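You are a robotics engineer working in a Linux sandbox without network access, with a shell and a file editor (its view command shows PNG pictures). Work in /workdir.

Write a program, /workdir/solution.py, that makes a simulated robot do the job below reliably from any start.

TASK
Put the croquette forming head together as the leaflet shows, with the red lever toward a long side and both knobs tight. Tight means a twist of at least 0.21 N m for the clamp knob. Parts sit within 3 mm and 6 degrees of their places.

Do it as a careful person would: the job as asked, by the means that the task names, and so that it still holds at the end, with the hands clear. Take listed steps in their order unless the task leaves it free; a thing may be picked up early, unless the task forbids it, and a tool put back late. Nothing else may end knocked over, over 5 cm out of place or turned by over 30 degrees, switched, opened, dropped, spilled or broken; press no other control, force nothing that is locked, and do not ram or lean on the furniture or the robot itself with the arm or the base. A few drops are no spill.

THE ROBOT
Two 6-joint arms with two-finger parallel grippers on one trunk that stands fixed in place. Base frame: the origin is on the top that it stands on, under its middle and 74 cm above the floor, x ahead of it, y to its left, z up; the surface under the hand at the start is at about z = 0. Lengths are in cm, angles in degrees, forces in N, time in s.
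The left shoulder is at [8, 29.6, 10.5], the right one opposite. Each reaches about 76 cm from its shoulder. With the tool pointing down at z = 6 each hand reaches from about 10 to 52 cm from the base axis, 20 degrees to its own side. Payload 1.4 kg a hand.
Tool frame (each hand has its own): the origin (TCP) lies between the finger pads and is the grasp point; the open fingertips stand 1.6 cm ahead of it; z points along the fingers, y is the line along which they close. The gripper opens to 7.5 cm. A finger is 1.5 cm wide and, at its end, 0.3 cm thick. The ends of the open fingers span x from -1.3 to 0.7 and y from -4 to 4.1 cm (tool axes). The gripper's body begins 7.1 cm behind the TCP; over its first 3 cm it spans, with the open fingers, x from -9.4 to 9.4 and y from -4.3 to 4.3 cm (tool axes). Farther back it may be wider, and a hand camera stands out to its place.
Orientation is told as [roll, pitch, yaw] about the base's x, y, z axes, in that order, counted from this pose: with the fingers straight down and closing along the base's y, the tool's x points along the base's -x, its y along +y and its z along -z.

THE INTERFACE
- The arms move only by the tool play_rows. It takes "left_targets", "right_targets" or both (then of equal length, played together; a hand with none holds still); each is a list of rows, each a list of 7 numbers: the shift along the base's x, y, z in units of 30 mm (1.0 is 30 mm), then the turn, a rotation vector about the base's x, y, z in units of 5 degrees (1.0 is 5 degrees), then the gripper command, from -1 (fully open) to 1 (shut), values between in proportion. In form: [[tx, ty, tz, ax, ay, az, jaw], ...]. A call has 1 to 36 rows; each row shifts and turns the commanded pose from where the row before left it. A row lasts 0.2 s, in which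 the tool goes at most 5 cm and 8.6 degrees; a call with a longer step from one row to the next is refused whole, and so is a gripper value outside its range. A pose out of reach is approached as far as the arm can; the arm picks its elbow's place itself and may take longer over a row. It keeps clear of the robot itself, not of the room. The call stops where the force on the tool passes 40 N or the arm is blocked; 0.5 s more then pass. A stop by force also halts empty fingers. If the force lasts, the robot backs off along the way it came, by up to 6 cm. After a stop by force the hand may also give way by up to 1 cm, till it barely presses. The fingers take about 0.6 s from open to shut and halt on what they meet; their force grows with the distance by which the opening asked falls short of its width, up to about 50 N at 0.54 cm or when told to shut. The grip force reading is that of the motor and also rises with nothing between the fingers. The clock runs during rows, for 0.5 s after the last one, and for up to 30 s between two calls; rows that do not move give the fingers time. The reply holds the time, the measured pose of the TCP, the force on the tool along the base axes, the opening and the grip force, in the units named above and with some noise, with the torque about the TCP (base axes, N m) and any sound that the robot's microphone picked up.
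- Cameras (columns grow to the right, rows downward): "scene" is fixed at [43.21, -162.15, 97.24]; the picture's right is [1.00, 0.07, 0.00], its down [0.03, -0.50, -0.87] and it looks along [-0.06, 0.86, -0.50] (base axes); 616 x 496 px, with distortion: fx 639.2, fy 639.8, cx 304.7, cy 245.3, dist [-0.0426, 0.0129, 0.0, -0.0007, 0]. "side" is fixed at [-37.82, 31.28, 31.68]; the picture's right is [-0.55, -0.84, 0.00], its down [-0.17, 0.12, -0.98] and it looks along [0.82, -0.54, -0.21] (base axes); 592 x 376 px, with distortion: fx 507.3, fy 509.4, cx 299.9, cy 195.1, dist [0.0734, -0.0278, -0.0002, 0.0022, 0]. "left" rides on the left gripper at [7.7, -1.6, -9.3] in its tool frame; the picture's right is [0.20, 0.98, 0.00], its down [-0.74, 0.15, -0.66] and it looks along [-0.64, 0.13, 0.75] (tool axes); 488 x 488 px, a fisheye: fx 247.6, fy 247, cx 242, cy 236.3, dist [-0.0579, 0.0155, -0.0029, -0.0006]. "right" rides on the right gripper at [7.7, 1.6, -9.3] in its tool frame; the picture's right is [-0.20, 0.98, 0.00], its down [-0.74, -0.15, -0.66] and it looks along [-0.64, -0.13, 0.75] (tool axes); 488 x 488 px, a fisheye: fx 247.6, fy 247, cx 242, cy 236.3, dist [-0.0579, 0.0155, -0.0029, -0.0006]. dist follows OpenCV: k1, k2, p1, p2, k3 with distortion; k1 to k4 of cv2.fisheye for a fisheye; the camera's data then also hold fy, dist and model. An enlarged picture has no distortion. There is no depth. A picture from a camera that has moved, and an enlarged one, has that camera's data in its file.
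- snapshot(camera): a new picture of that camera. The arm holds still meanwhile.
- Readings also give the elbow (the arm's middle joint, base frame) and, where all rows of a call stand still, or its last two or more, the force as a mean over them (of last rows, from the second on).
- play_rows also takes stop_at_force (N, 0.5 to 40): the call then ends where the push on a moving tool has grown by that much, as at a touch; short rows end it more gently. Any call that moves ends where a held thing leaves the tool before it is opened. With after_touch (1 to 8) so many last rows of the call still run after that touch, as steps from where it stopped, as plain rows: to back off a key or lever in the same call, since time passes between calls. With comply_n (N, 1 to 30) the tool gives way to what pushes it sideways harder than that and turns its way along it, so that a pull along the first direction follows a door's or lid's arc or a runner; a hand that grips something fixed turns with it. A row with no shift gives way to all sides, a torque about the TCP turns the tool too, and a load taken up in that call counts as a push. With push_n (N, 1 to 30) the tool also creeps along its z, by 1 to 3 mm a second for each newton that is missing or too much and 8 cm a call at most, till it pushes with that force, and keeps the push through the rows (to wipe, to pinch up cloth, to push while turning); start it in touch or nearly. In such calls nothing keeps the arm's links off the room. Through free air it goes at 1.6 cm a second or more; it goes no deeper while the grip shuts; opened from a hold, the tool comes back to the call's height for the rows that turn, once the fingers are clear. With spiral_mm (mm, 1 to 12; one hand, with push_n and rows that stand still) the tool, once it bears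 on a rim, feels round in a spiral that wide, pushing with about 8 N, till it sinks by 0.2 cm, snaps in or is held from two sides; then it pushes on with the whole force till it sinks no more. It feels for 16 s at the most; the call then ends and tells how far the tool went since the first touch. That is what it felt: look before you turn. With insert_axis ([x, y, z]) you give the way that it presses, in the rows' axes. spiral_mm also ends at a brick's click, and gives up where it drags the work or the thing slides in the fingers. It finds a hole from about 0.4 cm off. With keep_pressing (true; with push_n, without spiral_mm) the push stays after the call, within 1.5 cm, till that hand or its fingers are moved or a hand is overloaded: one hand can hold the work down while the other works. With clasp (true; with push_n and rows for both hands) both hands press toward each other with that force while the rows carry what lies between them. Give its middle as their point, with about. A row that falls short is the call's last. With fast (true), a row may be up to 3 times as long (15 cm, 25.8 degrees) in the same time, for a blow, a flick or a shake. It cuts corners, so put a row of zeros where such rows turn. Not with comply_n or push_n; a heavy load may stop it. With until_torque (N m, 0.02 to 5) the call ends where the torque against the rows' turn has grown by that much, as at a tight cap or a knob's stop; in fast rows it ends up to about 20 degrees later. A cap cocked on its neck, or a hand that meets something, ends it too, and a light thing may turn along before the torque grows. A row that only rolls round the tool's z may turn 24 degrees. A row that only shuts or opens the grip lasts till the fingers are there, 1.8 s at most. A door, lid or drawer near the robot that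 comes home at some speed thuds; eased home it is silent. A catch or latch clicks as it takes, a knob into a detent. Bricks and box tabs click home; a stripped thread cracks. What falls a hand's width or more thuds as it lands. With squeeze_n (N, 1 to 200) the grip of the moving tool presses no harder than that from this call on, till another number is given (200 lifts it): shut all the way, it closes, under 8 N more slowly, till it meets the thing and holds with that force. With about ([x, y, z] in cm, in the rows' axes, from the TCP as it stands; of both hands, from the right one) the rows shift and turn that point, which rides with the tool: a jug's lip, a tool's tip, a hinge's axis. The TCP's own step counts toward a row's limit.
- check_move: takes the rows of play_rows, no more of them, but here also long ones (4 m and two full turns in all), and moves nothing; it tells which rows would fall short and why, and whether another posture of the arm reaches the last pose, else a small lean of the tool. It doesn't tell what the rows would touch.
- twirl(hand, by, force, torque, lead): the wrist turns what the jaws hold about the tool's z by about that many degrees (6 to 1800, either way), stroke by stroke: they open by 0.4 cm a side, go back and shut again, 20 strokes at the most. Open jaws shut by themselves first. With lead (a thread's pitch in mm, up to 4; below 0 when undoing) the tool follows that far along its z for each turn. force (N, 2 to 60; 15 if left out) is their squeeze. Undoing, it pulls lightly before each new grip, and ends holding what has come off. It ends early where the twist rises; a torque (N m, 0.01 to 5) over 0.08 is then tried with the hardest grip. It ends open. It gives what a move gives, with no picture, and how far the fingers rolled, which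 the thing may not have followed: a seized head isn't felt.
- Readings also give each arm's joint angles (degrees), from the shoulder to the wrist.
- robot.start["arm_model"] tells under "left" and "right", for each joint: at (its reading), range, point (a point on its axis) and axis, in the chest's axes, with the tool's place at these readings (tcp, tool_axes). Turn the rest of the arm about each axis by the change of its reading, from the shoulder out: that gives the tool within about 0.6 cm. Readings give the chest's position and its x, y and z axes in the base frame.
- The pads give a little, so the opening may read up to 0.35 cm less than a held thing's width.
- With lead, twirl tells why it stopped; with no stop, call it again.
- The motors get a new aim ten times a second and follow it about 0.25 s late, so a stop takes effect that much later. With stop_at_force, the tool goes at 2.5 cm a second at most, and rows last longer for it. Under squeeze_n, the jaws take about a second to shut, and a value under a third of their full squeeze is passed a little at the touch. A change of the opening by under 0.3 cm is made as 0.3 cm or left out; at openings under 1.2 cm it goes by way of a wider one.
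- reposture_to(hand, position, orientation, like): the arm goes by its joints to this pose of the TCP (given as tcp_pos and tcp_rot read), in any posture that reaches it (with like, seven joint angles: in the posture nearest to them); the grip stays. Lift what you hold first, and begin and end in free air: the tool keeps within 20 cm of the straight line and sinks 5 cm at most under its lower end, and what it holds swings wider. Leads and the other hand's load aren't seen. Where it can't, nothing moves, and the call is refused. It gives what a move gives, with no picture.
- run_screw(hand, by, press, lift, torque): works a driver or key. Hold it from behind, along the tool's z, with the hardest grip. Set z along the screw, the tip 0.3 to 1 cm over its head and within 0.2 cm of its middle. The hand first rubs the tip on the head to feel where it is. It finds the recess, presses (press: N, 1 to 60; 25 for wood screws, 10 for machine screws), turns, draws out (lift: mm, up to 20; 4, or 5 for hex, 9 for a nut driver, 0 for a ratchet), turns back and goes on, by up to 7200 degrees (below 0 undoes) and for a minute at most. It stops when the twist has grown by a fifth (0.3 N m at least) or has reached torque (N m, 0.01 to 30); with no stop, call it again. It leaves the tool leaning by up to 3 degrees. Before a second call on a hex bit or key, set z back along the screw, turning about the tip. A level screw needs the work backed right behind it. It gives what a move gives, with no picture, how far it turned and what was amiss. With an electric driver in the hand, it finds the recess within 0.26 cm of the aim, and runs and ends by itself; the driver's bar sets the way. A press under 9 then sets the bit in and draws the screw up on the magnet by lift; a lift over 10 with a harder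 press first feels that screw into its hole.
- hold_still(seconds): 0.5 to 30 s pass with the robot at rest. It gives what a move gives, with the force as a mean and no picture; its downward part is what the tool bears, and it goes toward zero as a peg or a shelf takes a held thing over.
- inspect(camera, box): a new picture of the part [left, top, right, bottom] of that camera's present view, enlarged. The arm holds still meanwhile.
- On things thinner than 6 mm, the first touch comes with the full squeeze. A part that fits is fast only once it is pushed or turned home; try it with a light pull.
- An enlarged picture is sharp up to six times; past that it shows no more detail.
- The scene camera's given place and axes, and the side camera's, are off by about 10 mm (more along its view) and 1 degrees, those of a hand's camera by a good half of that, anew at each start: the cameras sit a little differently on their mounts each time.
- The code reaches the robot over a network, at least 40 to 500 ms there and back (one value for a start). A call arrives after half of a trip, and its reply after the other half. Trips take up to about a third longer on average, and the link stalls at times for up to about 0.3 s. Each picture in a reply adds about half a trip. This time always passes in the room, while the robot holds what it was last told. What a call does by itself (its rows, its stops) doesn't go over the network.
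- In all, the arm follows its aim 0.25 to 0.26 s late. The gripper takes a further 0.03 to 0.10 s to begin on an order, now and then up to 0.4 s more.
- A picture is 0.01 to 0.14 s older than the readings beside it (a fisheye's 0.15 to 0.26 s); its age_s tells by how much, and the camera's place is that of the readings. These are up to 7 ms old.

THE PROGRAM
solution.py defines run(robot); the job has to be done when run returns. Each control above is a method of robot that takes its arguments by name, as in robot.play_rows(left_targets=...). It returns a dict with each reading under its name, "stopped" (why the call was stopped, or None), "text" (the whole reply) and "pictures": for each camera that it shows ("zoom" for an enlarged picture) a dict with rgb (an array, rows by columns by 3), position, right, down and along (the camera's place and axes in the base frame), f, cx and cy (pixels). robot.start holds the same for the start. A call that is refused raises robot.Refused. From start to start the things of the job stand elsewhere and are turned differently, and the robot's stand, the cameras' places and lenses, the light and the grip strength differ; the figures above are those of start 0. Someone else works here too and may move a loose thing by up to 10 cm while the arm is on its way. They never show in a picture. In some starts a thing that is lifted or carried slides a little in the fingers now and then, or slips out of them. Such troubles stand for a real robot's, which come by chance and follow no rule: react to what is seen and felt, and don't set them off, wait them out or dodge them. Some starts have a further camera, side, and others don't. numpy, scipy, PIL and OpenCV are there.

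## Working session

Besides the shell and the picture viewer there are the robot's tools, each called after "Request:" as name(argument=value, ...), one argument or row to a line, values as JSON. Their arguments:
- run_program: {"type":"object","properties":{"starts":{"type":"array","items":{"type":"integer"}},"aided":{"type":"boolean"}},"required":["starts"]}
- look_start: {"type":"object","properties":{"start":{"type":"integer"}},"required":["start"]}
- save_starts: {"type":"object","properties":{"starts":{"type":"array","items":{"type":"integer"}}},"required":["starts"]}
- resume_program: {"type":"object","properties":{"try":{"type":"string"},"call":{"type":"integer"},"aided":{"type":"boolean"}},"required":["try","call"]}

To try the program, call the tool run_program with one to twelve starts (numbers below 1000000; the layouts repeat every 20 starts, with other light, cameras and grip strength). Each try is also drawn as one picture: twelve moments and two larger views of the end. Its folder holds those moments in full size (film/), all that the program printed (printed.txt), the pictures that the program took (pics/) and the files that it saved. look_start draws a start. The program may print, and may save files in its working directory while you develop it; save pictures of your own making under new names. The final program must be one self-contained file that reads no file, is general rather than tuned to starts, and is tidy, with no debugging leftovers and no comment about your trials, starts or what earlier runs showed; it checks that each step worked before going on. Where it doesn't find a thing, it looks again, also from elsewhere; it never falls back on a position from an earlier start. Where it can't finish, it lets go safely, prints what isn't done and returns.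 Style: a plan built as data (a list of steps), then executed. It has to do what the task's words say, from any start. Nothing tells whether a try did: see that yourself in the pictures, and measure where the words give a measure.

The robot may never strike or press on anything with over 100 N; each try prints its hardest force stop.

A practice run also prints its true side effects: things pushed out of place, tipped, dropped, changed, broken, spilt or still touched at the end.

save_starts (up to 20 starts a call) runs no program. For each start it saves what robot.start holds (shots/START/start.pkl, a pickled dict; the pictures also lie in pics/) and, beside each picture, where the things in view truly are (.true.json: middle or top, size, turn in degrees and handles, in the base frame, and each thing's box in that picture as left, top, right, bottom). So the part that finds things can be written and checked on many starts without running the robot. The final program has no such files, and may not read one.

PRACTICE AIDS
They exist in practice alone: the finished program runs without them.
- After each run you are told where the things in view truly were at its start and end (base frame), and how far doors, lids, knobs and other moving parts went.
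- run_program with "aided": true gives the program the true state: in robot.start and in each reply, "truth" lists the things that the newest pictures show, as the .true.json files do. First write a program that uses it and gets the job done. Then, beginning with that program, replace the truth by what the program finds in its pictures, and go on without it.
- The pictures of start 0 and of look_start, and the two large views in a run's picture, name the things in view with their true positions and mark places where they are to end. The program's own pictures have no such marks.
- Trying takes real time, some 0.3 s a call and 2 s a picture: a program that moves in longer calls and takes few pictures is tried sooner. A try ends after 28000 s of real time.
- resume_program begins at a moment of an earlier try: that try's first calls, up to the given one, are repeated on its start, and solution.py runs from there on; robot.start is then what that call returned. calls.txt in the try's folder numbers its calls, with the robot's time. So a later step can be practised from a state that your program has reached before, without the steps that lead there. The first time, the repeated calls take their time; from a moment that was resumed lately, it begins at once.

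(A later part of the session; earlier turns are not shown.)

```bash
cd /workdir/src; cat grasp.py plan.py scout.py hand.py
```

```text
# ---------------------------------------------------------------- choosing grasps

# ways: where the fingertips go and how the hand is turned (part frame); twins: turns that leave the part alike;
# rise: how far above its grasp the hand is clear of the part; safe_lean: beyond it the fingers tend to ride off the part.
Grip = namedtuple("Grip", "ways width twins rise safe_lean", defaults=[90])
ALL_ROUND = range(0, 360, 5)
GRIPS = {
    "jaw": Grip([((PEG[0], PEG[1], 1.6), yaw) for yaw in range(0, 360, 15)], 1.2, [0], 2.3),
    "ring": Grip([((*polar(3.47, a), 0.03), a + side) for a in range(-45, 226, 15) for side in (90, -90)], 4.2, [0], 1.6, 20),
    "bridge": Grip([((0, 0, 0.12), 0)], 5.5, [0, 180], 1.8),
    "sleeve": Grip([((0, 0, 1.7), 0)], 1.8, ALL_ROUND, 2.4),
    "knob": Grip([((0, 0, 0.6), 0), ((0, 0, 1.15), 0)], 2.9, ALL_ROUND, 2.2),
    "nozzle": Grip([((0, 0, 1.8), 0)], 4.0, ALL_ROUND, 2.5),
    "tube": Grip([((0, 0, 3.3), 0)], 2.4, ALL_ROUND, 2.1),
}
# Good for moving a part nearer, but not firm enough for fitting it.
SPARE_GRIPS = {"ring": [Grip([((0, -LEVER, 1.0), yaw) for yaw in range(0, 360, 15)], 1.8, [0], 3.2)]}
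GRIP_POINT = np.array([-0.1, 0.0, FINGER_TIP])
LEANS = (0, 7, 14, 20, 26, 32, 38, 42, 45, 47, 49, 51, -12, -24)
STEEPEST_FITTING = 26
PICK_GAP, RELEASE_GAP = 1.7, 0.8
BAD_GRASP = np.array([0.2, 0.2, 0.2, 0.8])
ROLLS = (0, 14, -14, 22, -22)
EASY_GRASP, DETOUR_COST = 3.0, 1.5
Grasp = namedtuple("Grasp", "cost part grip hand target")
NO_GRASP = Grasp(np.inf, None, None, None, None)


def hand_on(way, lean):
    """The tool's pose in the part's frame."""
    point, yaw = way
    slope = np.sin(np.radians(lean))
    return tool_pose(np.add(point, (*polar(0.5 * max(slope, 0), yaw), 0.45 * abs(slope))), yaw, lean) @ pose(p=-GRIP_POINT)


def awkwardness(arm, relief, T, opening, rise, sway=0.0):
    """A cost for having the hand at T and up to rise above it; infinite where it cannot be."""
    top = T if arm.margin(T) <= 1.5 else arm.above(T, rise, sway)
    margin = min(arm.margin(T), arm.margin(top))
    if margin <= 1.5:
        return np.inf
    points = hand_points(round(opening, 1))
    points = apply(T, points) + (0.15 - 0.09 * (np.linalg.norm(points, axis=1) - 3.5).clip(0))[:, None] * UP
    if relief.clearance(points, 0.25) < 0:
        return np.inf
    tight = sum(cost for room, cost in ((0.5, 1.0), (1.0, 0.5), (1.75, 0.25)) if relief.clearance(points, room) < 0)
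    return tight + 0.08 * max(0, 12 - margin) + 0.15 * max(arm.stretch(T), arm.stretch(top) - 4) + 0.3 * arm.joints(T)[5] ** 2


def screened(arm, relief, T, part):
    """The share of the part that other things hide from the camera when the hand is at T."""
    points = part.shape.points
    P = np.linspace(apply(part.T, points[::len(points) // 16]), apply(T, arm.mount[:3, 3]), 25)[1:].reshape(-1, 3)
    return (P[:, 2] < relief.under(P, 0.0)).reshape(24, -1).any(0).mean()


def crowding(bench, part, T):
    """A cost for how near the part, if put at T, would come to those that still lie about."""
    here = apply(T, part.shape.points[::10])[:, None, :2]
    gaps = [np.linalg.norm(here - p.points()[::10, :2], axis=2).min() for p in bench.parts if p.seat is None and p is not part]
    return sum(0.4 * max(0.0, 5.0 - room) for room in gaps)


def pick_cost(arm, bench, relief, part, grip, T):
    if any(np.allclose(T, bad, rtol=0, atol=BAD_GRASP) for bad in bench.bad_grasps):
        return np.inf
    cost = awkwardness(arm, relief, T, grip.width + PICK_GAP, grip.rise, 0.5)
    return cost + 4 * screened(arm, relief, raised(T, grip.rise), part) ** 2 if cost < np.inf else cost


def rolled(hand, roll):
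    """The hand tipped sideways about its fingertips."""
    tips = pose(p=apply(hand, GRIP_POINT))
    return tips @ pose(turn(np.radians(roll) * unit(cross(hand[:3, 1], UP)))) @ inv(tips) @ hand


def best_grasp(arm, bench, parts, grip, targets, rise, steepest=90, roll=0):
    """The easiest way to take one of the parts to one of the target poses."""
    best, reliefs = NO_GRASP, [bench.relief(part) for part in parts]
    there = reliefs[0] if len(parts) == 1 else bench.relief()
    crowded = np.array([crowding(bench, parts[0], T) for T in targets], float)
    for lean, way in product(LEANS, grip.ways):
        slant = 0.03 * abs(lean) + 5 * (abs(lean) > grip.safe_lean) + 0.05 * abs(roll)
        if slant >= best.cost or abs(lean) > steepest:
            continue
        turned = [flat(0, 0, twin) @ hand_on(way, lean) for twin in grip.twins]
        cost, part, G = min(((slant + pick_cost(arm, bench, relief, part, grip, part.T @ rolled(G, roll)), part, G)
                             for part, relief in zip(parts, reliefs) for G in turned), key=lambda pick: pick[0])
        for (target, extra), put in product(zip(targets, crowded - crowded.min(initial=np.inf)), turned):
            if cost + extra < best.cost:
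                total = cost + extra + awkwardness(arm, there, target @ put, grip.width + RELEASE_GAP, rise)
                if total < best.cost:
                    best = Grasp(total, part, grip, rolled(G, roll), target @ put @ inv(G))
    return best


def nearer_grasp(arm, bench, parts):
    """A way to move one of the parts to a free spot; the hand tips sideways only if it must."""
    best, kind = NO_GRASP, parts[0].kind
    for roll, grip, part in product(ROLLS, [GRIPS[kind], *SPARE_GRIPS.get(kind, [])], parts):
        if best.cost > EASY_GRASP:
            grasp = best_grasp(arm, bench, [part], grip, free_spots(arm, bench, part), grip.rise, roll=roll)
            best = min(best, grasp, key=lambda g: g.cost)
    return best


def choose_grasp(arm, bench, parts, targets, rise):
    """The grasp to go on with, and whether it takes a part to a target or only to a better place."""
    direct = best_grasp(arm, bench, parts, GRIPS[parts[0].kind], targets, rise, STEEPEST_FITTING)
    detour = nearer_grasp(arm, bench, parts) if direct.cost > EASY_GRASP else NO_GRASP
    return (detour, False) if detour.cost + DETOUR_COST < direct.cost else (direct, True)


def free_spots(arm, bench, part):
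    """Poses on empty table, amid the places where parts have lain and within easy reach."""
    relief, spots = bench.relief(part), []
    known = cv2.convexHull(np.vstack(bench.used).astype(np.float32))
    for radius, azimuth, yaw in product((28, 34, 40), range(-20, 80, 8), range(0, PERIODS.get(part.kind, 45), 45)):
        x, y = arm.chain.base[:2] + polar(radius, azimuth)
        T = flat(x, y, yaw) @ pose(p=-middle_of(part.kind))
        if cv2.pointPolygonTest(known, (x, y), True) > 3 and relief.under(apply(T, part.shape.points[::6]), 2.5).max() < 0.05:
            spots.append(T)
    return spots


STROKE_STEP, KNOB_OPENING = 10, 4.6


def best_stroke(arm, bench, knob):
    """Poses of the hand about the knob's foot, in clockwise order, for the longest stroke that the arm can make."""
    foot, relief, best = pose(p=knob.T[:3, 3]), bench.relief(knob), []
    azimuth, _ = arm.polar(knob.middle())
    for lean in (0, 7, 14, 20, 26, 32):
        hands = [hand_on(((0, 0, 0.7), azimuth + a), lean) for a in range(90, -91, -STROKE_STEP)]
        runs = groupby(hands, lambda hand: np.isfinite(awkwardness(arm, relief, raised(foot @ hand, -0.8), KNOB_OPENING, 1.5)))
        longest = max((list(run) for possible, run in runs if possible), key=len, default=[])
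        if len(longest) > len(best) + 2:
            best = longest
    if len(best) < 5:
        raise Trouble("the hand cannot turn the knob")
    return best


# ---------------------------------------------------------------- the plan

# seats: where the part may end (plate frame); onto: the parts that guide it; depth: how far it goes down on them;
# bias: how far to one side it starts, to keep off its neighbours.
Fitting = namedtuple("Fitting", "name kind seats onto depth bias", defaults=[(0, 0, 0)])
Screwing = namedtuple("Screwing", "name seat")
JAW_BIASES = [(0, 0, 0)] + [(0.03, 0.06, 0)] * 4 + [(0.07, 0.015, 0)]
JAW_LEVEL = PLATE_TOP + JAW_TOP
BRIDGE_LEVEL = PLATE_TOP + SLEEVE_TOP
KNOB_LEVEL = BRIDGE_LEVEL + BRIDGE_TOP
THREAD_LEVEL = KNOB_LEVEL + 0.78
NOZZLE_LEVEL = KNOB_LEVEL - SPIGOT
STUDS = (("first", -STUD_X), ("second", STUD_X))
PLAN = [
    *(Fitting(f"jaw {k + 1} on its pin", "jaw", [flat(0, 0, 60 * k, PLATE_TOP)], "plate", JAW_TOP, bias)
      for k, bias in enumerate(JAW_BIASES)),
    Fitting("drive ring over the pegs", "ring", [flat(0, 0, yaw, JAW_LEVEL) for yaw in (0, 180)], "jaw", 1.6),
    *(Fitting(f"{which} sleeve on its stud", "sleeve", [flat(x, 0, 0, PLATE_TOP)], "plate", STUD_TOP - PLATE_TOP) for which, x in STUDS),
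    Fitting("bridge on the studs", "bridge", [flat(0, 0, 0, BRIDGE_LEVEL)], "plate", STUD_TOP - BRIDGE_LEVEL),
    *(step for which, x in STUDS for step in (
        Fitting(f"{which} knob on its stud", "knob", [flat(x, 0, 0, THREAD_LEVEL)], "plate", STUD_TOP - THREAD_LEVEL),
        Screwing(f"{which} knob screwed tight", flat(x, 0, 0, KNOB_LEVEL)))),
    Fitting("nozzle in the bridge", "nozzle", [flat(0, 0, 0, NOZZLE_LEVEL)], "bridge", SPIGOT),
    Fitting("filling tube in the nozzle", "tube", [flat(0, 0, 0, NOZZLE_LEVEL + NOZZLE_TOP - SHANK)], "nozzle", SHANK),
]


# ---------------------------------------------------------------- getting to know the table

# Stations are (azimuth, radius, height, lean) about the arm's base; plate looks are (lean, sideways lean, spin).
FINGER_LOOKS = [(6.0, (15, 24, 13, -20)), (4.0, (-20, 24, 13, -15))]
NEAR_LOOKS = [(-20, 24, 13, -15), (15, 24, 13, -15), (48, 24, 13, -15), (74, 24, 13, -15),
              (68, 36, 12, 0), (42, 36, 12, 0), (15, 36, 12, 0), (-15, 36, 12, 0)]
FAR_LOOKS = [(-28, 45, 12, 10), (-8, 51, 12, 20), (8, 54, 13, 25), (22, 50, 13, 20), (50, 46, 12, 10)]
PLATE_LOOKS = [(0, 0, 0), (30, 0, 0), (10, 20, -90), (10, 20, -50), (10, -20, 90), (10, -20, 50), (-15, 0, 0), (15, 0, 20)]
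LOOKING_OPENING = 0.6


class Scout:
    """Looks over the table with the empty hand and keeps the map up to date."""

    def __init__(self, arm, bench):
        self.arm, self.bench, self.rounds = arm, bench, 0

    def go(self, T, opening=LOOKING_OPENING):
        self.arm.travel(self.arm.within_reach(T), self.bench.skyline(), opening)

    def looks(self, stations):
        """Pictures from those stations that can be reached; each new round of looking shifts them a little."""
        views, shift = [], (0, 6, -6)[self.rounds % 3]
        for azimuth, radius, height, lean in stations:
            with suppress(Unreachable, Halted):
                self.go(self.arm.station(azimuth + shift, radius, height, lean, spin=3 * shift))
                views.append(self.arm.look())
        return views

    def sight_fingers(self):
        """Where the fingers are as seen from their camera."""
        arm, fits, given = self.arm, [], inv(self.arm.given_mount)
        for opening, station in FINGER_LOOKS:
            self.go(arm.station(*station), opening)
            view = arm.look((124, 170, 364, 410))
            view.hidden, bodies = [], [(finger_outline(view.opening), np.eye(4))]
            start, _ = best_shift(view, bodies, given, lattice((1.2, 0.15), (1.2, 0.15), (1.2, 0.3), None, None, None), blur=4)
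            fits.append(fit_edges(view, bodies, start, [0.6, 0.6, 0.6, 0.01, 0.01, 0.01], reach=14, prior=given))
        return [fit for fit in fits if fit.share > 0.55]

    def calibrate(self, views, fingers, plate):
        """Look at the plate from many sides to learn the arm's errors; gives the plate's pose."""
        arm, bodies, views = self.arm, [(SHAPES["plate"], np.eye(4))], list(views)
        azimuth, _ = arm.polar(plate[:3, 3])
        for lean, side, spin in PLATE_LOOKS:
            aimed = pose(about_z(azimuth) @ turn([np.radians(side), 0, 0]), plate[:3, 3]) @ tool_pose((0, 0, 2), 0, lean)
            with suppress(Unreachable, Halted):
                self.go(aimed @ pose(about_z(-spin), (0, 0, -10.5)))
                views.append(arm.look_at(apply(plate, SHAPES["plate"].points)))
        for span in (2.4, 0.6):
            sightings, grid = [], lattice((span, 0.3), (span, 0.3), None, None, None, (span / 25, 0.03))
            for view in views:
                X, _ = best_shift(view, bodies, inv(arm.place_camera(view).T) @ plate, grid, blur=4)
                fit = fit_edges(view, bodies, fit_edges(view, bodies, X, UNCALIBRATED, reach=16).X, UNCALIBRATED, reach=6)
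                if fit.share > 0.48 and fit.count >= 500:
                    sightings.append((view.joints, fit))
            if len(sightings) < 4:
                raise Trouble("the base plate could not be measured")
            plate = arm.calibrate(sightings, fingers, plate)
        return plate

    def survey(self):
        """Calibrate the arm and draw the first map."""
        arm, bench = self.arm, self.bench
        try:
            fingers = self.sight_fingers()
            views = self.looks(NEAR_LOOKS)
            plate = spot_plate(views)
            if plate is None:
                raise Trouble("the base plate was not found")
            bench.add("plate", self.calibrate(views, fingers, plate))
            views = [arm.place_camera(view) for view in views]
            bench.fixtures.append((SHAPES["leaflet"], find_leaflet(views, arm.chain.base)))
            bench.detect(views + self.looks(FAR_LOOKS))
        finally:
            self.rounds += 1

    def search(self, point):
        """Look the table over around a point, and farther off for as long as parts are missing."""
        arm, bench = self.arm, self.bench
        azimuth, radius = arm.polar(point)
        radius = np.clip(radius, 20, 52)
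        lean = np.interp(radius, (20, 36, 52), (-15, 0, 25))
        near = [(azimuth + np.degrees(side / radius), min(radius + out, 54), 11, lean) for side, out in ((0, 4), (9, -3), (-9, -3))]
        self.rounds += 1
        seen = []
        for stations in (near, NEAR_LOOKS[:4], NEAR_LOOKS[4:], FAR_LOOKS):
            views = self.looks(stations)
            bench.review(views)
            seen += views
            bench.detect(seen)
            if not bench.missing():
                return

    def find_plate_again(self):
        """Look for the plate around its last place, and farther off if it is not there."""
        bench = self.bench
        azimuth, radius = self.arm.polar(bench.plate.middle())
        for stations in ([(azimuth + side, radius - 2, 13, 5) for side in (-10, 10)], NEAR_LOOKS):
            T = spot_plate(self.looks(stations), [bench.plate.T], [(p.shape, p.seat) for p in bench.fitted()])
            if T is not None:
                bench.put_plate(min((T, T @ flat(0, 0, 180)), key=lambda U: abs(wrap(yaw_of(U) - yaw_of(bench.plate.T)))))
                return
        raise Trouble("the base plate was not found")


# ---------------------------------------------------------------- picking up and setting down

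IN_HAND = np.array([0.15, 0.05, 0.15, 0.012, 0.025, 0.04])
BACK_OFF = pose(p=(0, 0, -2.5))


def likely_holds(hold, point):
    """The hold once the fingers have centred the part's point: with its sides pressed flat to the pads, or not."""
    squaring = np.arcsin(hold[1, 2]) * unit(cross((0, 1, 0), hold[:3, 2]))
    return [pose(R, apply(hold, point) * (1, 0, 1) - R @ point) for R in (turn(squaring) @ hold[:3, :3], hold[:3, :3])]


class Hand:
    """The gripper with the part that it holds by a grip; hold is that part's pose in the tool's frame."""

    def __init__(self, arm, bench):
        self.arm, self.bench = arm, bench
        self.part, self.grip, self.hold, self.doubt, self.share = None, None, None, None, 0.0

    def reach(self, T, opening):
        self.arm.travel(self.arm.within_reach(T), self.bench.skyline(), opening)

    def carry(self, T):
        self.doubt = np.diag(IN_HAND ** 2)
        self.arm.travel(self.arm.within_reach(T), self.bench.skyline(self.part), 0.0, apply(self.hold, self.part.shape.points[::3]))

    def has(self, grip):
        """Whether the fingers stand as far apart as they do in that grip."""
        return -0.5 < self.arm.opening() - grip.width < 0.3

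    def sight_loose(self, part, span=1.0):
        """Look at a loose part from close by and note where it lies, unless it is hidden from there."""
        if screened(self.arm, self.bench.relief(part), self.arm.tool(), part) > 0.6:
            return
        view = self.arm.look_at(part.points())
        bodies, middle = about_middle(part.kind, part.T)
        fit = seek(view, bodies, middle, CALIBRATED, self.bench.bodies(part), span, 0.06 * (part.kind in PERIODS))
        if fit.share < 0.45:
            raise Trouble(f"the {part.kind} is not where it was")
        part.T = fit.X @ bodies[0][1]

    def look_at_held(self):
        return self.arm.look_at(apply(self.arm.tool() @ self.hold, self.part.shape.points), least=100)

    def slid_hold(self, view, others):
        """Of the ways in which the part can have slid or swung in the fingers, the one that the picture shows."""
        pad = pose(p=GRIP_POINT - (0, 0, 0.7))
        swings = [pad @ pose(turn(np.radians([0, pitch, spin]))) @ inv(pad) @ self.hold
                  for pitch in range(-24, 25, 4) for spin in (range(-18, 19, 6) if self.part.kind == "jaw" else [0])]
        grid, eye = lattice((1.0, 0.125), None, (1.25, 0.125), None, None, None), inv(self.arm.mount)
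        found = [(best_shift(view, [(self.part.shape, hold)], eye, grid, others, blur=4), hold) for hold in swings]
        (X, _), hold = max(found, key=lambda f: f[0][1])
        return self.arm.mount @ X @ hold

    def sight_held(self, view):
        """Note how the part sits in the hand."""
        part, eye, hold = self.part, inv(self.arm.mount), self.hold
        others = [(shape, inv(view.T) @ B) for shape, B in self.bench.bodies(part)]
        fit = fit_edges(view, [(part.shape, hold)], eye, self.doubt, others, reach=12)
        if fit.share < self.share - 0.08:
            slid = self.slid_hold(view, others)
            second = fit_edges(view, [(part.shape, slid)], eye, 2 * IN_HAND, others, reach=12)
            if second.share > fit.share + 0.05:
                fit, hold, self.doubt = second, slid, np.diag(IN_HAND ** 2)
        if fit.share < 0.4 or not self.has(self.grip):
            raise Trouble(f"the {part.kind} is not in the hand as it should be")
        self.hold, self.share = self.arm.mount @ fit.X @ hold, fit.share
        self.doubt = np.linalg.inv(np.linalg.inv(self.doubt) + fit.info) + np.diag((IN_HAND / 4) ** 2)
        part.T = view.tool @ self.hold

    def close_on(self, grasp, wary):
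        """Steer the open fingers onto the part by sight and shut them; when wary, check its neighbours first."""
        arm, part, grip = self.arm, grasp.part, grasp.grip
        self.reach(arm.above(part.T @ grasp.hand, 3.0) @ BACK_OFF, grip.width + PICK_GAP)
        if wary and self.bench.review([arm.look()]):
            raise Trouble("something has been moved")
        self.sight_loose(part, 2.0)
        for _ in range(4):
            arm.settle(arm.above(part.T @ grasp.hand, grip.rise), 0.6)
            self.sight_loose(part)
            if np.linalg.norm(gap(arm.above(part.T @ grasp.hand, grip.rise), arm.tool())[:3] * [1, 0.6, 0.4]) < 0.18:
                break
        tipped = PICK_GAP / 2 * abs(grasp.hand[2, 1])  # by this much the lower finger of a tipped hand rises as it shuts
        if arm.lower(raised(part.T @ grasp.hand, -tipped)) < 0.5 + tipped:
            arm.grip(0.0)
        if arm.asked or not self.has(grip):
            self.bench.bad_grasps.append(part.T @ grasp.hand)
            arm.grip(grip.width + PICK_GAP)
            arm.lift(grip.rise + 1.0)
            raise Trouble(f"the fingers missed the {part.kind}")

    def pick(self, grasp, wary):
        arm, part = self.arm, grasp.part
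        try:
            self.close_on(grasp, wary)
        except Trouble as trouble:
            if not isinstance(trouble, Unreachable):
                self.bench.forget(part)
            raise
        holds = likely_holds(inv(arm.tool()) @ part.T, apply(grasp.hand, GRIP_POINT))
        self.part, self.grip, self.hold, self.doubt, self.share = part, grasp.grip, holds[0], np.diag(IN_HAND ** 2), 0.65
        arm.lift(max(grasp.grip.rise, 1.0 - self.bench.relief(part).clearance(part.points(), 0.25)))
        arm.move(arm.within_reach(arm.goal() @ BACK_OFF))
        view = self.look_at_held()
        self.hold = max(holds, key=lambda hold: fit_edges(view, [(part.shape, hold)], inv(arm.mount), IN_HAND, reach=12).share)
        self.sight_held(view)

    def let_go(self):
        self.arm.grip(self.grip.width + RELEASE_GAP)
        self.part = None
        self.arm.lift(self.grip.rise + 0.5)

    def set_down(self, target):
        """Stand the held part on the table."""
        arm, part = self.arm, self.part
        self.carry(raised(target @ inv(self.hold), 2.0) @ BACK_OFF)
        with suppress(Trouble):
            self.sight_held(self.look_at_held())
        T = target @ inv(self.hold)
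        arm.settle(raised(T, 1.0), 0.6)
        arm.touch_down(2.8)
        part.T = target
        self.let_go()

    def free(self):
        """Get the hand empty: put aside what it holds, or note that the part has slipped out."""
        arm, part = self.arm, self.part
        if part is None:
            return
        arm.grip(0.0, squeeze_n=200)
        if arm.opening() < 0.4:
            self.part = None
            self.bench.forget(part)
            return
        relief, opening = self.bench.relief(part), self.grip.width + RELEASE_GAP
        arm.lift(max(0.5, 1.0 - relief.clearance(apply(arm.tool() @ self.hold, part.shape.points), 0.25)))
        spots = [T @ flat(0, 0, twin) for T in free_spots(arm, self.bench, part) for twin in self.grip.twins]
        costs = [awkwardness(arm, relief, T @ inv(self.hold), opening, 2.0) for T in spots]
        if not np.isfinite(costs).any():
            raise Trouble(f"there is no room to put the {part.kind} down")
        self.set_down(spots[int(np.argmin(costs))])
```

```bash
cd /workdir/src; cat debug.py cfg.py; cat ../tools/dev.py ../tools/ov.py ../tools/ed.py ../tools/t15.py
```

```text
# ================= development layer (not part of the final program)
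import pickle as _pk, time as _time, traceback as _tb, os as _os
np.set_printoptions(precision=2, suppress=True, linewidth=220)
_LOG = open('log.txt', 'w'); _T0 = _time.time(); _VIEWS = []; _FITS = []; _DEG = np.array([1, 1, 1, 57.3, 57.3, 57.3]); _ST = {'n': 0, 'job': None, 'truth': []}
def note(*a):
    print('%4d %4.0f' % (_ST['n'], _time.time() - _T0), *a, file=_LOG, flush=True)
class _Robot:
    def __init__(s, r): s.r = r; s.start = r.start; s.Refused = r.Refused; s.calls = []; s.C = read_pose(r.start, 'right'); s.chain = Chain(r.start, 'right') if 'arm_model' in r.start else Chain(_pk.load(open(RESUME, 'rb'))['start'], 'right')
    def __getattr__(s, n):
        def f(**k):
            r = getattr(s.r, n)(**k); _ST['n'] += 1
            for row in k.get('right_targets', ()):
                s.C = pose(turn(np.radians(5 * np.array(row[3:6]))) @ s.C[:3, :3], s.C[:3, 3] + 3 * np.array(row[:3]))
            if r.get('stopped') or 'out of reach' in r.get('text', ''): s.C = read_pose(r, 'right')
            r['cmd'] = np.degrees(s.chain.inverse(s.C))
            s.calls.append((n, {a: b for a, b in k.items() if 'targets' not in a}, {a: b for a, b in r.items() if a not in ('pictures', 'text')}))
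            odd = [l for l in r.get('text', '').split('\n') if l.strip() and not l.startswith(('t:', 'left_', 'right_', 'chest', 'right joints allow', 'left joints allow'))]
            if odd and n not in ('inspect', 'snapshot'): note('TEXT', [l[:400] for l in odd])
            if _ST['n'] >= STOP_AT: raise KeyError('stop')
            if r.get('stopped'): note('STOPPED', r['stopped'][:90], r.get('right_tcp_pos'), 'w', r.get('right_grip_width'))
            if np.linalg.norm(r.get('right_force', 0)) > 15: note('FORCE', r['right_force'])
            return r
        return f
_look = Arm.look
def _look2(s, box=None):
    v = _look(s, box); v.id = len(_VIEWS)
    _VIEWS.append({k: x for k, x in v.__dict__.items() if k not in ('rgb', 'image', 'field', 'hidden')} | {'n': _ST['n'], 'mount': s.mount}); return v
Arm.look = _look2
_NAME = {id(s): k for k, s in SHAPES.items()}
_fit_edges = fit_edges
def fit_edges(view, bodies, X, spread, others=(), reach=10, prior=None):
    f = _fit_edges(view, bodies, X, spread, others, reach, prior)
    if _ST.get('rec') and hasattr(view, 'id'):
        nm = lambda B: [(_NAME.get(id(s)), b) for s, b in B if id(s) in _NAME]
        _FITS.append((view.id, nm(bodies), f.X, nm(others), f.share, X if prior is None else prior, spread))
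        note('   fit v%d %s share %.2f n %d' % (view.id, _NAME.get(id(bodies[0][0])), f.share, f.count), gap(X if prior is None else prior, f.X) * _DEG)
    return f
def _wrap(cls, name, after=None, before=None):
    old = getattr(cls, name)
    def f(s, *a, **k):
        if before: before(s, *a, **k)
        r = old(s, *a, **k)
        if after: after(s, r, *a, **k)
        return r
    setattr(cls, name, f)
def _base(A, B): return np.r_[B[:3, 3] - A[:3, 3], np.degrees(turn_of(B[:3, :3] @ A[:3, :3].T))]
_F = lambda arm: np.array(arm.reply.get('right_force'))
def _quiet(cls, name):
    old = getattr(cls, name)
    def f(*a, **k):
        was = _ST.get('rec'); _ST['rec'] = False
        try: return old(*a, **k)
        finally: _ST['rec'] = was
    setattr(cls, name, f)
for _c, _n in ((Bench, 'detect'), (Bench, 'review'), (Scout, 'survey'), (Scout, 'find_plate_again')): _quiet(_c, _n)
_wrap(Arm, 'settle', lambda s, r, T, *a: note('   settle', _base(T, s.tool()), _F(s), 'q', np.degrees(s.chain.inverse(s.read())).round(), 'cmd-q', (s.reply['cmd'] - np.degrees(s.chain.inverse(s.read()))).round(1)))
_wrap(Arm, 'calibrate', lambda s, r, S, F, P: note('calibrate', len(S), len(F), np.degrees(s.offsets), gap(s.given_mount, s.mount) * _DEG, 'rms', np.array([gap(s.chain.forward(q + s.offsets) @ s.mount, r @ inv(f.X)) for q, f in S]).std(0) * _DEG))
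_wrap(Arm, 'lower', lambda s, r, T: note('   lower', _base(T, s.tool()), _F(s)))
_wrap(Arm, 'touch_down', lambda s, r, m: note('   touched', s.tool()[:3, 3], s.goal()[:3, 3], _F(s)))
_wrap(Hand, 'pick', lambda s, r, g, w: note('  picked w %.2f' % s.arm.opening(), 'hold vs plan', gap(inv(g.hand), s.hold) * _DEG), lambda s, g, w: note('  pick', g.part.kind, 'cost %.1f' % g.cost, 'az/r', np.array(s.arm.polar(g.part.middle())), 'q', np.degrees(s.arm.joints(g.part.T @ g.hand)).round(), 'lean %.0f' % tilt_of(g.hand)))
_wrap(Hand, 'slid_hold', lambda s, r, *a: note('  SLID?', gap(s.hold, r) * _DEG))
_wrap(Hand, 'set_down', None, lambda s, T: note('  SETDOWN', s.part.kind, T[:2, 3]))
_wrap(Fitter, 'level', lambda s, r, T: note('  level', gap(T, s.arm.tool() @ s.hand.hold) * _DEG, _F(s.arm)))
_wrap(Fitter, 'insert', None, lambda s, T: note('  insert'))
_wrap(Fitter, 'check_seat', None, lambda s, *a: note('  check'))
_wrap(Screwer, 'sight_knob', lambda s, r, *a: note('  KNOB height %.2f' % r, 'plate', s.bench.plate.T[:2, 3], round(yaw_of(s.bench.plate.T), 1)))
_wrap(Screwer, 'run_down', lambda s, r, *a: note('  RUN %.2f' % r, 'w', s.arm.opening()))
_wrap(Screwer, 'tighten', lambda s, r, f, st, idle: note('  TIGHTEN', r, 'idle %.2f' % idle, np.array([c[2]['right_ft_torque'][2] for c in _ST['robot'].calls[_ST['t0']:]])), lambda s, *a: _ST.update(t0=len(_ST['robot'].calls)))
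_wrap(Bench, 'forget', None, lambda s, p: note('  FORGET', p.kind, p.middle()))
_wrap(Bench, 'add', lambda s, p, *a: note('  part', p.kind, p.middle()[:2], round(yaw_of(p.T))))
_wrap(Scout, 'search', lambda s, r, p: note('SEARCHED', s.bench.missing()), lambda s, p: note('SEARCH', p))
_wrap(Scout, 'survey', lambda s, r: note('SURVEYED', s.bench.missing()))
_wrap(Scout, 'find_plate_again', lambda s, r: note('REPLATE', gap(_ST['pl'], s.bench.plate.T) * _DEG), lambda s: _ST.update(pl=s.bench.plate.T))
def _stock(job, step, troubled):
    if job.bench.parts and not troubled: _save(job, PLAN.index(step))
    note('STEP', PLAN.index(step), step.name, 'AGAIN' * troubled)
_wrap(Job, 'take_stock', None, _stock)
_misalignment = misalignment
def misalignment(kind, miss):
    r = _misalignment(kind, miss); note('  MISS %.3f' % r, miss * _DEG); return r
_print = print
def print(*a, **k):
    if 'file' not in k: note('TROUBLE', *a)
    _print(*a, **k)
def _save(job, k):
    a, b = job.arm, job.bench
    _pk.dump(dict(offsets=a.offsets, mount=a.mount, given=a.given_mount, aim=a.aim, asked=a.asked, parts=[(p.kind, p.T, p.seat) for p in b.parts], done={n: b.parts.index(p) for n, p in job.done.items() if p in b.parts}, leaflet=b.fixtures[1][1], used=b.used, n=_ST['n'], start={k: x for k, x in _ST['start'].items() if k != 'pictures'} | {'pictures': {'right': _ST['start']['pictures']['right']}}), open('state%d.pkl' % k, 'wb'))
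def _restore(robot, fn):
    d = _pk.load(open(fn, 'rb')); robot.start = _ST['start'] = d['start']; job = Job(robot); a, b = job.arm, job.bench
    a.offsets, a.mount, a.aim, a.asked = d['offsets'], d['mount'], d['aim'], d['asked']
    for kind, T, seat in d['parts']: b.add(kind, T).seat = seat
    job.done = {n: b.parts[i] for n, i in d['done'].items()}
    b.fixtures.append((SHAPES['leaflet'], d['leaflet'])); b.used = d['used']; _ST['n'] = d['n']
    a.reply = robot.hold_still(seconds=0.5)
    return job
RESUME = None; SKIP = (); STOP_AT = 10**9
_run = run
def run(robot):
    robot = _ST['robot'] = _Robot(robot); _ST['start'] = robot.start; _ST['rec'] = True
    PLAN[:] = [s for k, s in enumerate(PLAN) if k not in SKIP]
    try:
        if RESUME:
            job = _restore(robot, RESUME); job.work(); job.withdraw(); print([s.name for s in job.pending()])
        else: _run(robot)
    except Exception as e:
        note('FAILED', repr(e), _tb.format_exc()[-900:]); print('FAILED', repr(e))
    print('calls', _ST['n'], 'time', round(_time.time() - _T0), 'cpu', round(_time.process_time()), 'MB', __import__('resource').getrusage(0).ru_maxrss // 1000)
    _pk.dump((_VIEWS, _FITS, robot.calls), open('dbg.pkl', 'wb'))

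import json,pickle,glob,sys,os
sys.path.insert(0,'/workdir/tools')
for _f in ['kin','shapes','see','find','arm','bench','grasp','plan','scout','hand','job']: exec(open(f'/workdir/src/{_f}.py').read())
from PIL import Image
from mont import mont
np.set_printoptions(precision=3,suppress=True,linewidth=200)
def loadpic(fn):
    c=json.load(open(fn.replace('.png','.json')));c['rgb']=np.array(Image.open(fn).convert('RGB'));return c
def truth(s):
    th={}
    for f in glob.glob(f'/workdir/shots/{s%20}/pics/*.true.json'):
        for t in json.load(open(f))['things']: th[(t['name'],tuple(t['centre']))]=t
    return list(th.values())
def draw(view,items,scale=2,im=None):
    im=cv2.resize(view.rgb,None,fx=scale,fy=scale,interpolation=cv2.INTER_CUBIC) if im is None else im
    for k,(bodies,X,*rest) in enumerate(items):
        e=Edges(view,bodies,X,rest[0] if rest else (),most=900)
        if len(e.P)==0: continue
        for u in (view.project(apply(X,e.P))+.5)*scale-.5:
            cv2.circle(im,(int(round(u[0]*16)),int(round(u[1]*16))),10,[(255,0,0),(0,255,255),(255,0,255),(0,255,0)][k%4],-1,cv2.LINE_AA,4)
    return Image.fromarray(im)
I4=np.eye(4)
KIND={'forming head plate':'plate','iris jaw':'jaw','drive ring':'ring','bridge plate':'bridge','spacer sleeve':'sleeve','clamp knob':'knob','dough nozzle':'nozzle','filling tube':'tube'}
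def true_pose(t):
    k=KIND[t['name']];T=flat(*t['centre'][:2],t['yaw'])
    return T@flat(*{'jaw':(-3.0,-.85),'ring':(0,2.15)}.get(k,(0,0)))
def mkview(d):
    v=View.__new__(View);v.__dict__.update(d);v.image=cv2.GaussianBlur(((v.rgb.astype(np.float32)+8)/128)**GAMMA,(0,0),.7);v.field=(None,None);v.hidden=[];return v
def mkarm(model,chest,given):
    a=Arm.__new__(Arm);a.chain=Chain({'arm_model':model,'chest position':chest},'right');a.given_mount=a.mount=given;a.offsets=np.zeros(6);return a
# overlay: python3 tools/ov.py RUN v1 v2 ...
exec(open('/workdir/tools/dev.py').read())
def load(run):
    V,F,C=pickle.load(open(f'{run}/dbg.pkl','rb'))
    fs=sorted(f for f in glob.glob(f'{run}/pics/*.png') if '/000_' not in f and ('zoom' in f or 'right' in f))
    return V,F,C,fs[-len(V):]
def getview(V,fs,i):
    v=View(loadpic(fs[i]));v.__dict__.update(V[i]);v.hidden=[(gripper_shape(v.opening),inv(V[i]['mount']))];return v
if __name__=='__main__' and len(sys.argv)>2:
    run=glob.glob(f'/workdir/runs/{sys.argv[1]}*')[0];V,F,C,fs=load(run);ims=[]
    for a in sys.argv[2:]:
        i=int(a.rstrip('r'));v=getview(V,fs,i);B=lambda L:[(SHAPES[k],b) for k,b in L]
        ims.append(draw(v,[(B(f[1]),f[2],B(f[3])) for f in F if f[0]==i and f[1] and a[-1]!='r'],scale=1.5 if len(sys.argv)>3 else 2))
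    mont(ims,'/tmp/a.png',min(len(ims),2 if len(ims)<5 else 3))
def sub(f,a,b):
    f='/workdir/src/'+f; s=open(f).read(); assert s.count(a)==1,(f,a,s.count(a)); open(f,'w').write(s.replace(a,b))
# offline: planner + routes over the layouts
exec(open('/workdir/tools/dev.py').read())
import time
st=pickle.load(open(f'shots/0/start.pkl','rb'))
class R:
    start=st
    class Refused(Exception):pass
def fake(job):
    arm=job.arm;arm.rows=0;arm.top=0
    def pj(path,**k):
        if any(q is None for q in path): raise Trouble('out of reach')
        P=[arm.aim]+[arm.chain.forward(q) for q in path];rows=np.array(rows_along(P,0))
        if min(arm.chain.margins(q).min() for q in path)<-0.5: print('  LIMIT',min(arm.chain.margins(q).min() for q in path))
        if np.linalg.norm(rows[:,:3],axis=1).max()*3>5 or np.linalg.norm(rows[:,3:6],axis=1).max()*5>8.6:print('  STEP')
        arm.emin=min([getattr(arm,'emin',99)]+[np.degrees(q[2]) for q in path]);arm.aim=P[-1];arm.rows+=len(path);arm.top=max(arm.top,max(p[2,3] for p in P))
    arm.play_joints=pj;arm.opening=lambda:arm.asked;arm.read=lambda:arm.aim
def bench_of(job,s):
    b=job.bench
    for t in truth(s):
        if t['name'] in KIND:b.add(KIND[t['name']],true_pose(t))
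        elif 'leaflet' in t['name']:b.fixtures.append((SHAPES['leaflet'],flat(*t['centre'][:2],t['yaw'])@flat(0,-9.65)))
    return b
if __name__=='__main__':
  for s in (map(int,sys.argv[1:]) if len(sys.argv)>1 else range(20)):
    job=Job(R);arm=job.arm;fake(job);t0=time.time();b=bench_of(job,s);out=[]
    fs=[f for k in (s,s+20,s+40) for f in glob.glob(f'/workdir/runs/0[2-9]*_start{k}/state1.pkl')]
    if fs:
        arm.offsets=pickle.load(open(fs[-1],'rb'))['offsets'];o=arm.station(*arm.polar(b.plate.T[:3,3]),5);arm.shift=(o-arm.true(o))[:3,3]*(1,1,0);out.append(str(arm.shift[:2].round(1)))
        for p in b.parts:p.T=pose(p=-arm.shift)@p.T
        b.fixtures[1]=(b.fixtures[1][0],pose(p=-arm.shift)@b.fixtures[1][1])
    for stn in NEAR_LOOKS+FAR_LOOKS: job.scout.go(arm.station(*stn))
    def carry(g,rise):
        gr=g.grip;arm.top=0
        job.hand.reach(arm.above(g.part.T@g.hand,3.0)@BACK_OFF,gr.width+PICK_GAP);H=likely_holds(inv(g.hand),apply(g.hand,GRIP_POINT))[1];job.hand.part,job.hand.hold=g.part,H;arm.asked=0.0;arm.opening=lambda:gr.width
        job.hand.carry(raised(g.target,rise)@inv(H));arm.opening=lambda:arm.asked;arm.asked=gr.width+.8;g.part.T=g.target;job.hand.part=None;arm.aim=arm.chain.forward(arm.joints(raised(g.target@inv(H),gr.rise+.5)))
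    def d(g,T):
        G=T@g.hand;return '%d/%d/e%d/r%d'%(tilt_of(G),np.degrees(arm.joints(G)[5]),np.degrees(arm.joints(G)[2]),np.degrees(np.arcsin(G[2,1])))
    for step in PLAN:
      try:
        if isinstance(step,Screwing):
            if g is None: continue
            k=best_stroke(arm,b,g.part);out.append('(%d/%d)'%(10*len(k)-10,tilt_of(k[0])));continue
        tg=[b.plate.T@x for x in step.seats]
        o=step.kind[0]
        for _ in range(3):
            g,direct=choose_grasp(arm,b,b.loose(step.kind),tg,step.depth+1.2)
            if direct: break
            o+='[%s %.1f]'%(d(g,g.part.T),g.cost);carry(g,4)
        if g is NO_GRASP or not direct: out.append(o+':FAIL');continue
        o+=':%s %.1f'%(d(g,g.part.T),g.cost) if g.cost>2 or arm.stretch(g.part.T@g.hand) or step.kind=='ring' else '';carry(g,step.depth+1.4);g.part.seat=inv(b.plate.T)@g.target
        out.append(o+('^%d'%arm.top if arm.top>16 else ''))
      except Trouble as e:
        import traceback;os.environ.get("TB") and traceback.print_exc();out.append(o+':TROUBLE(%s r%d)'%(e,arm.polar(g.part.middle())[1]));job.hand.part=None;g.part.T=g.target;g.part.seat=inv(b.plate.T)@g.target
    print(s,'%.0fs'%(time.time()-t0),arm.rows,'emin %d'%arm.emin,' '.join(out),flush=True)
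```

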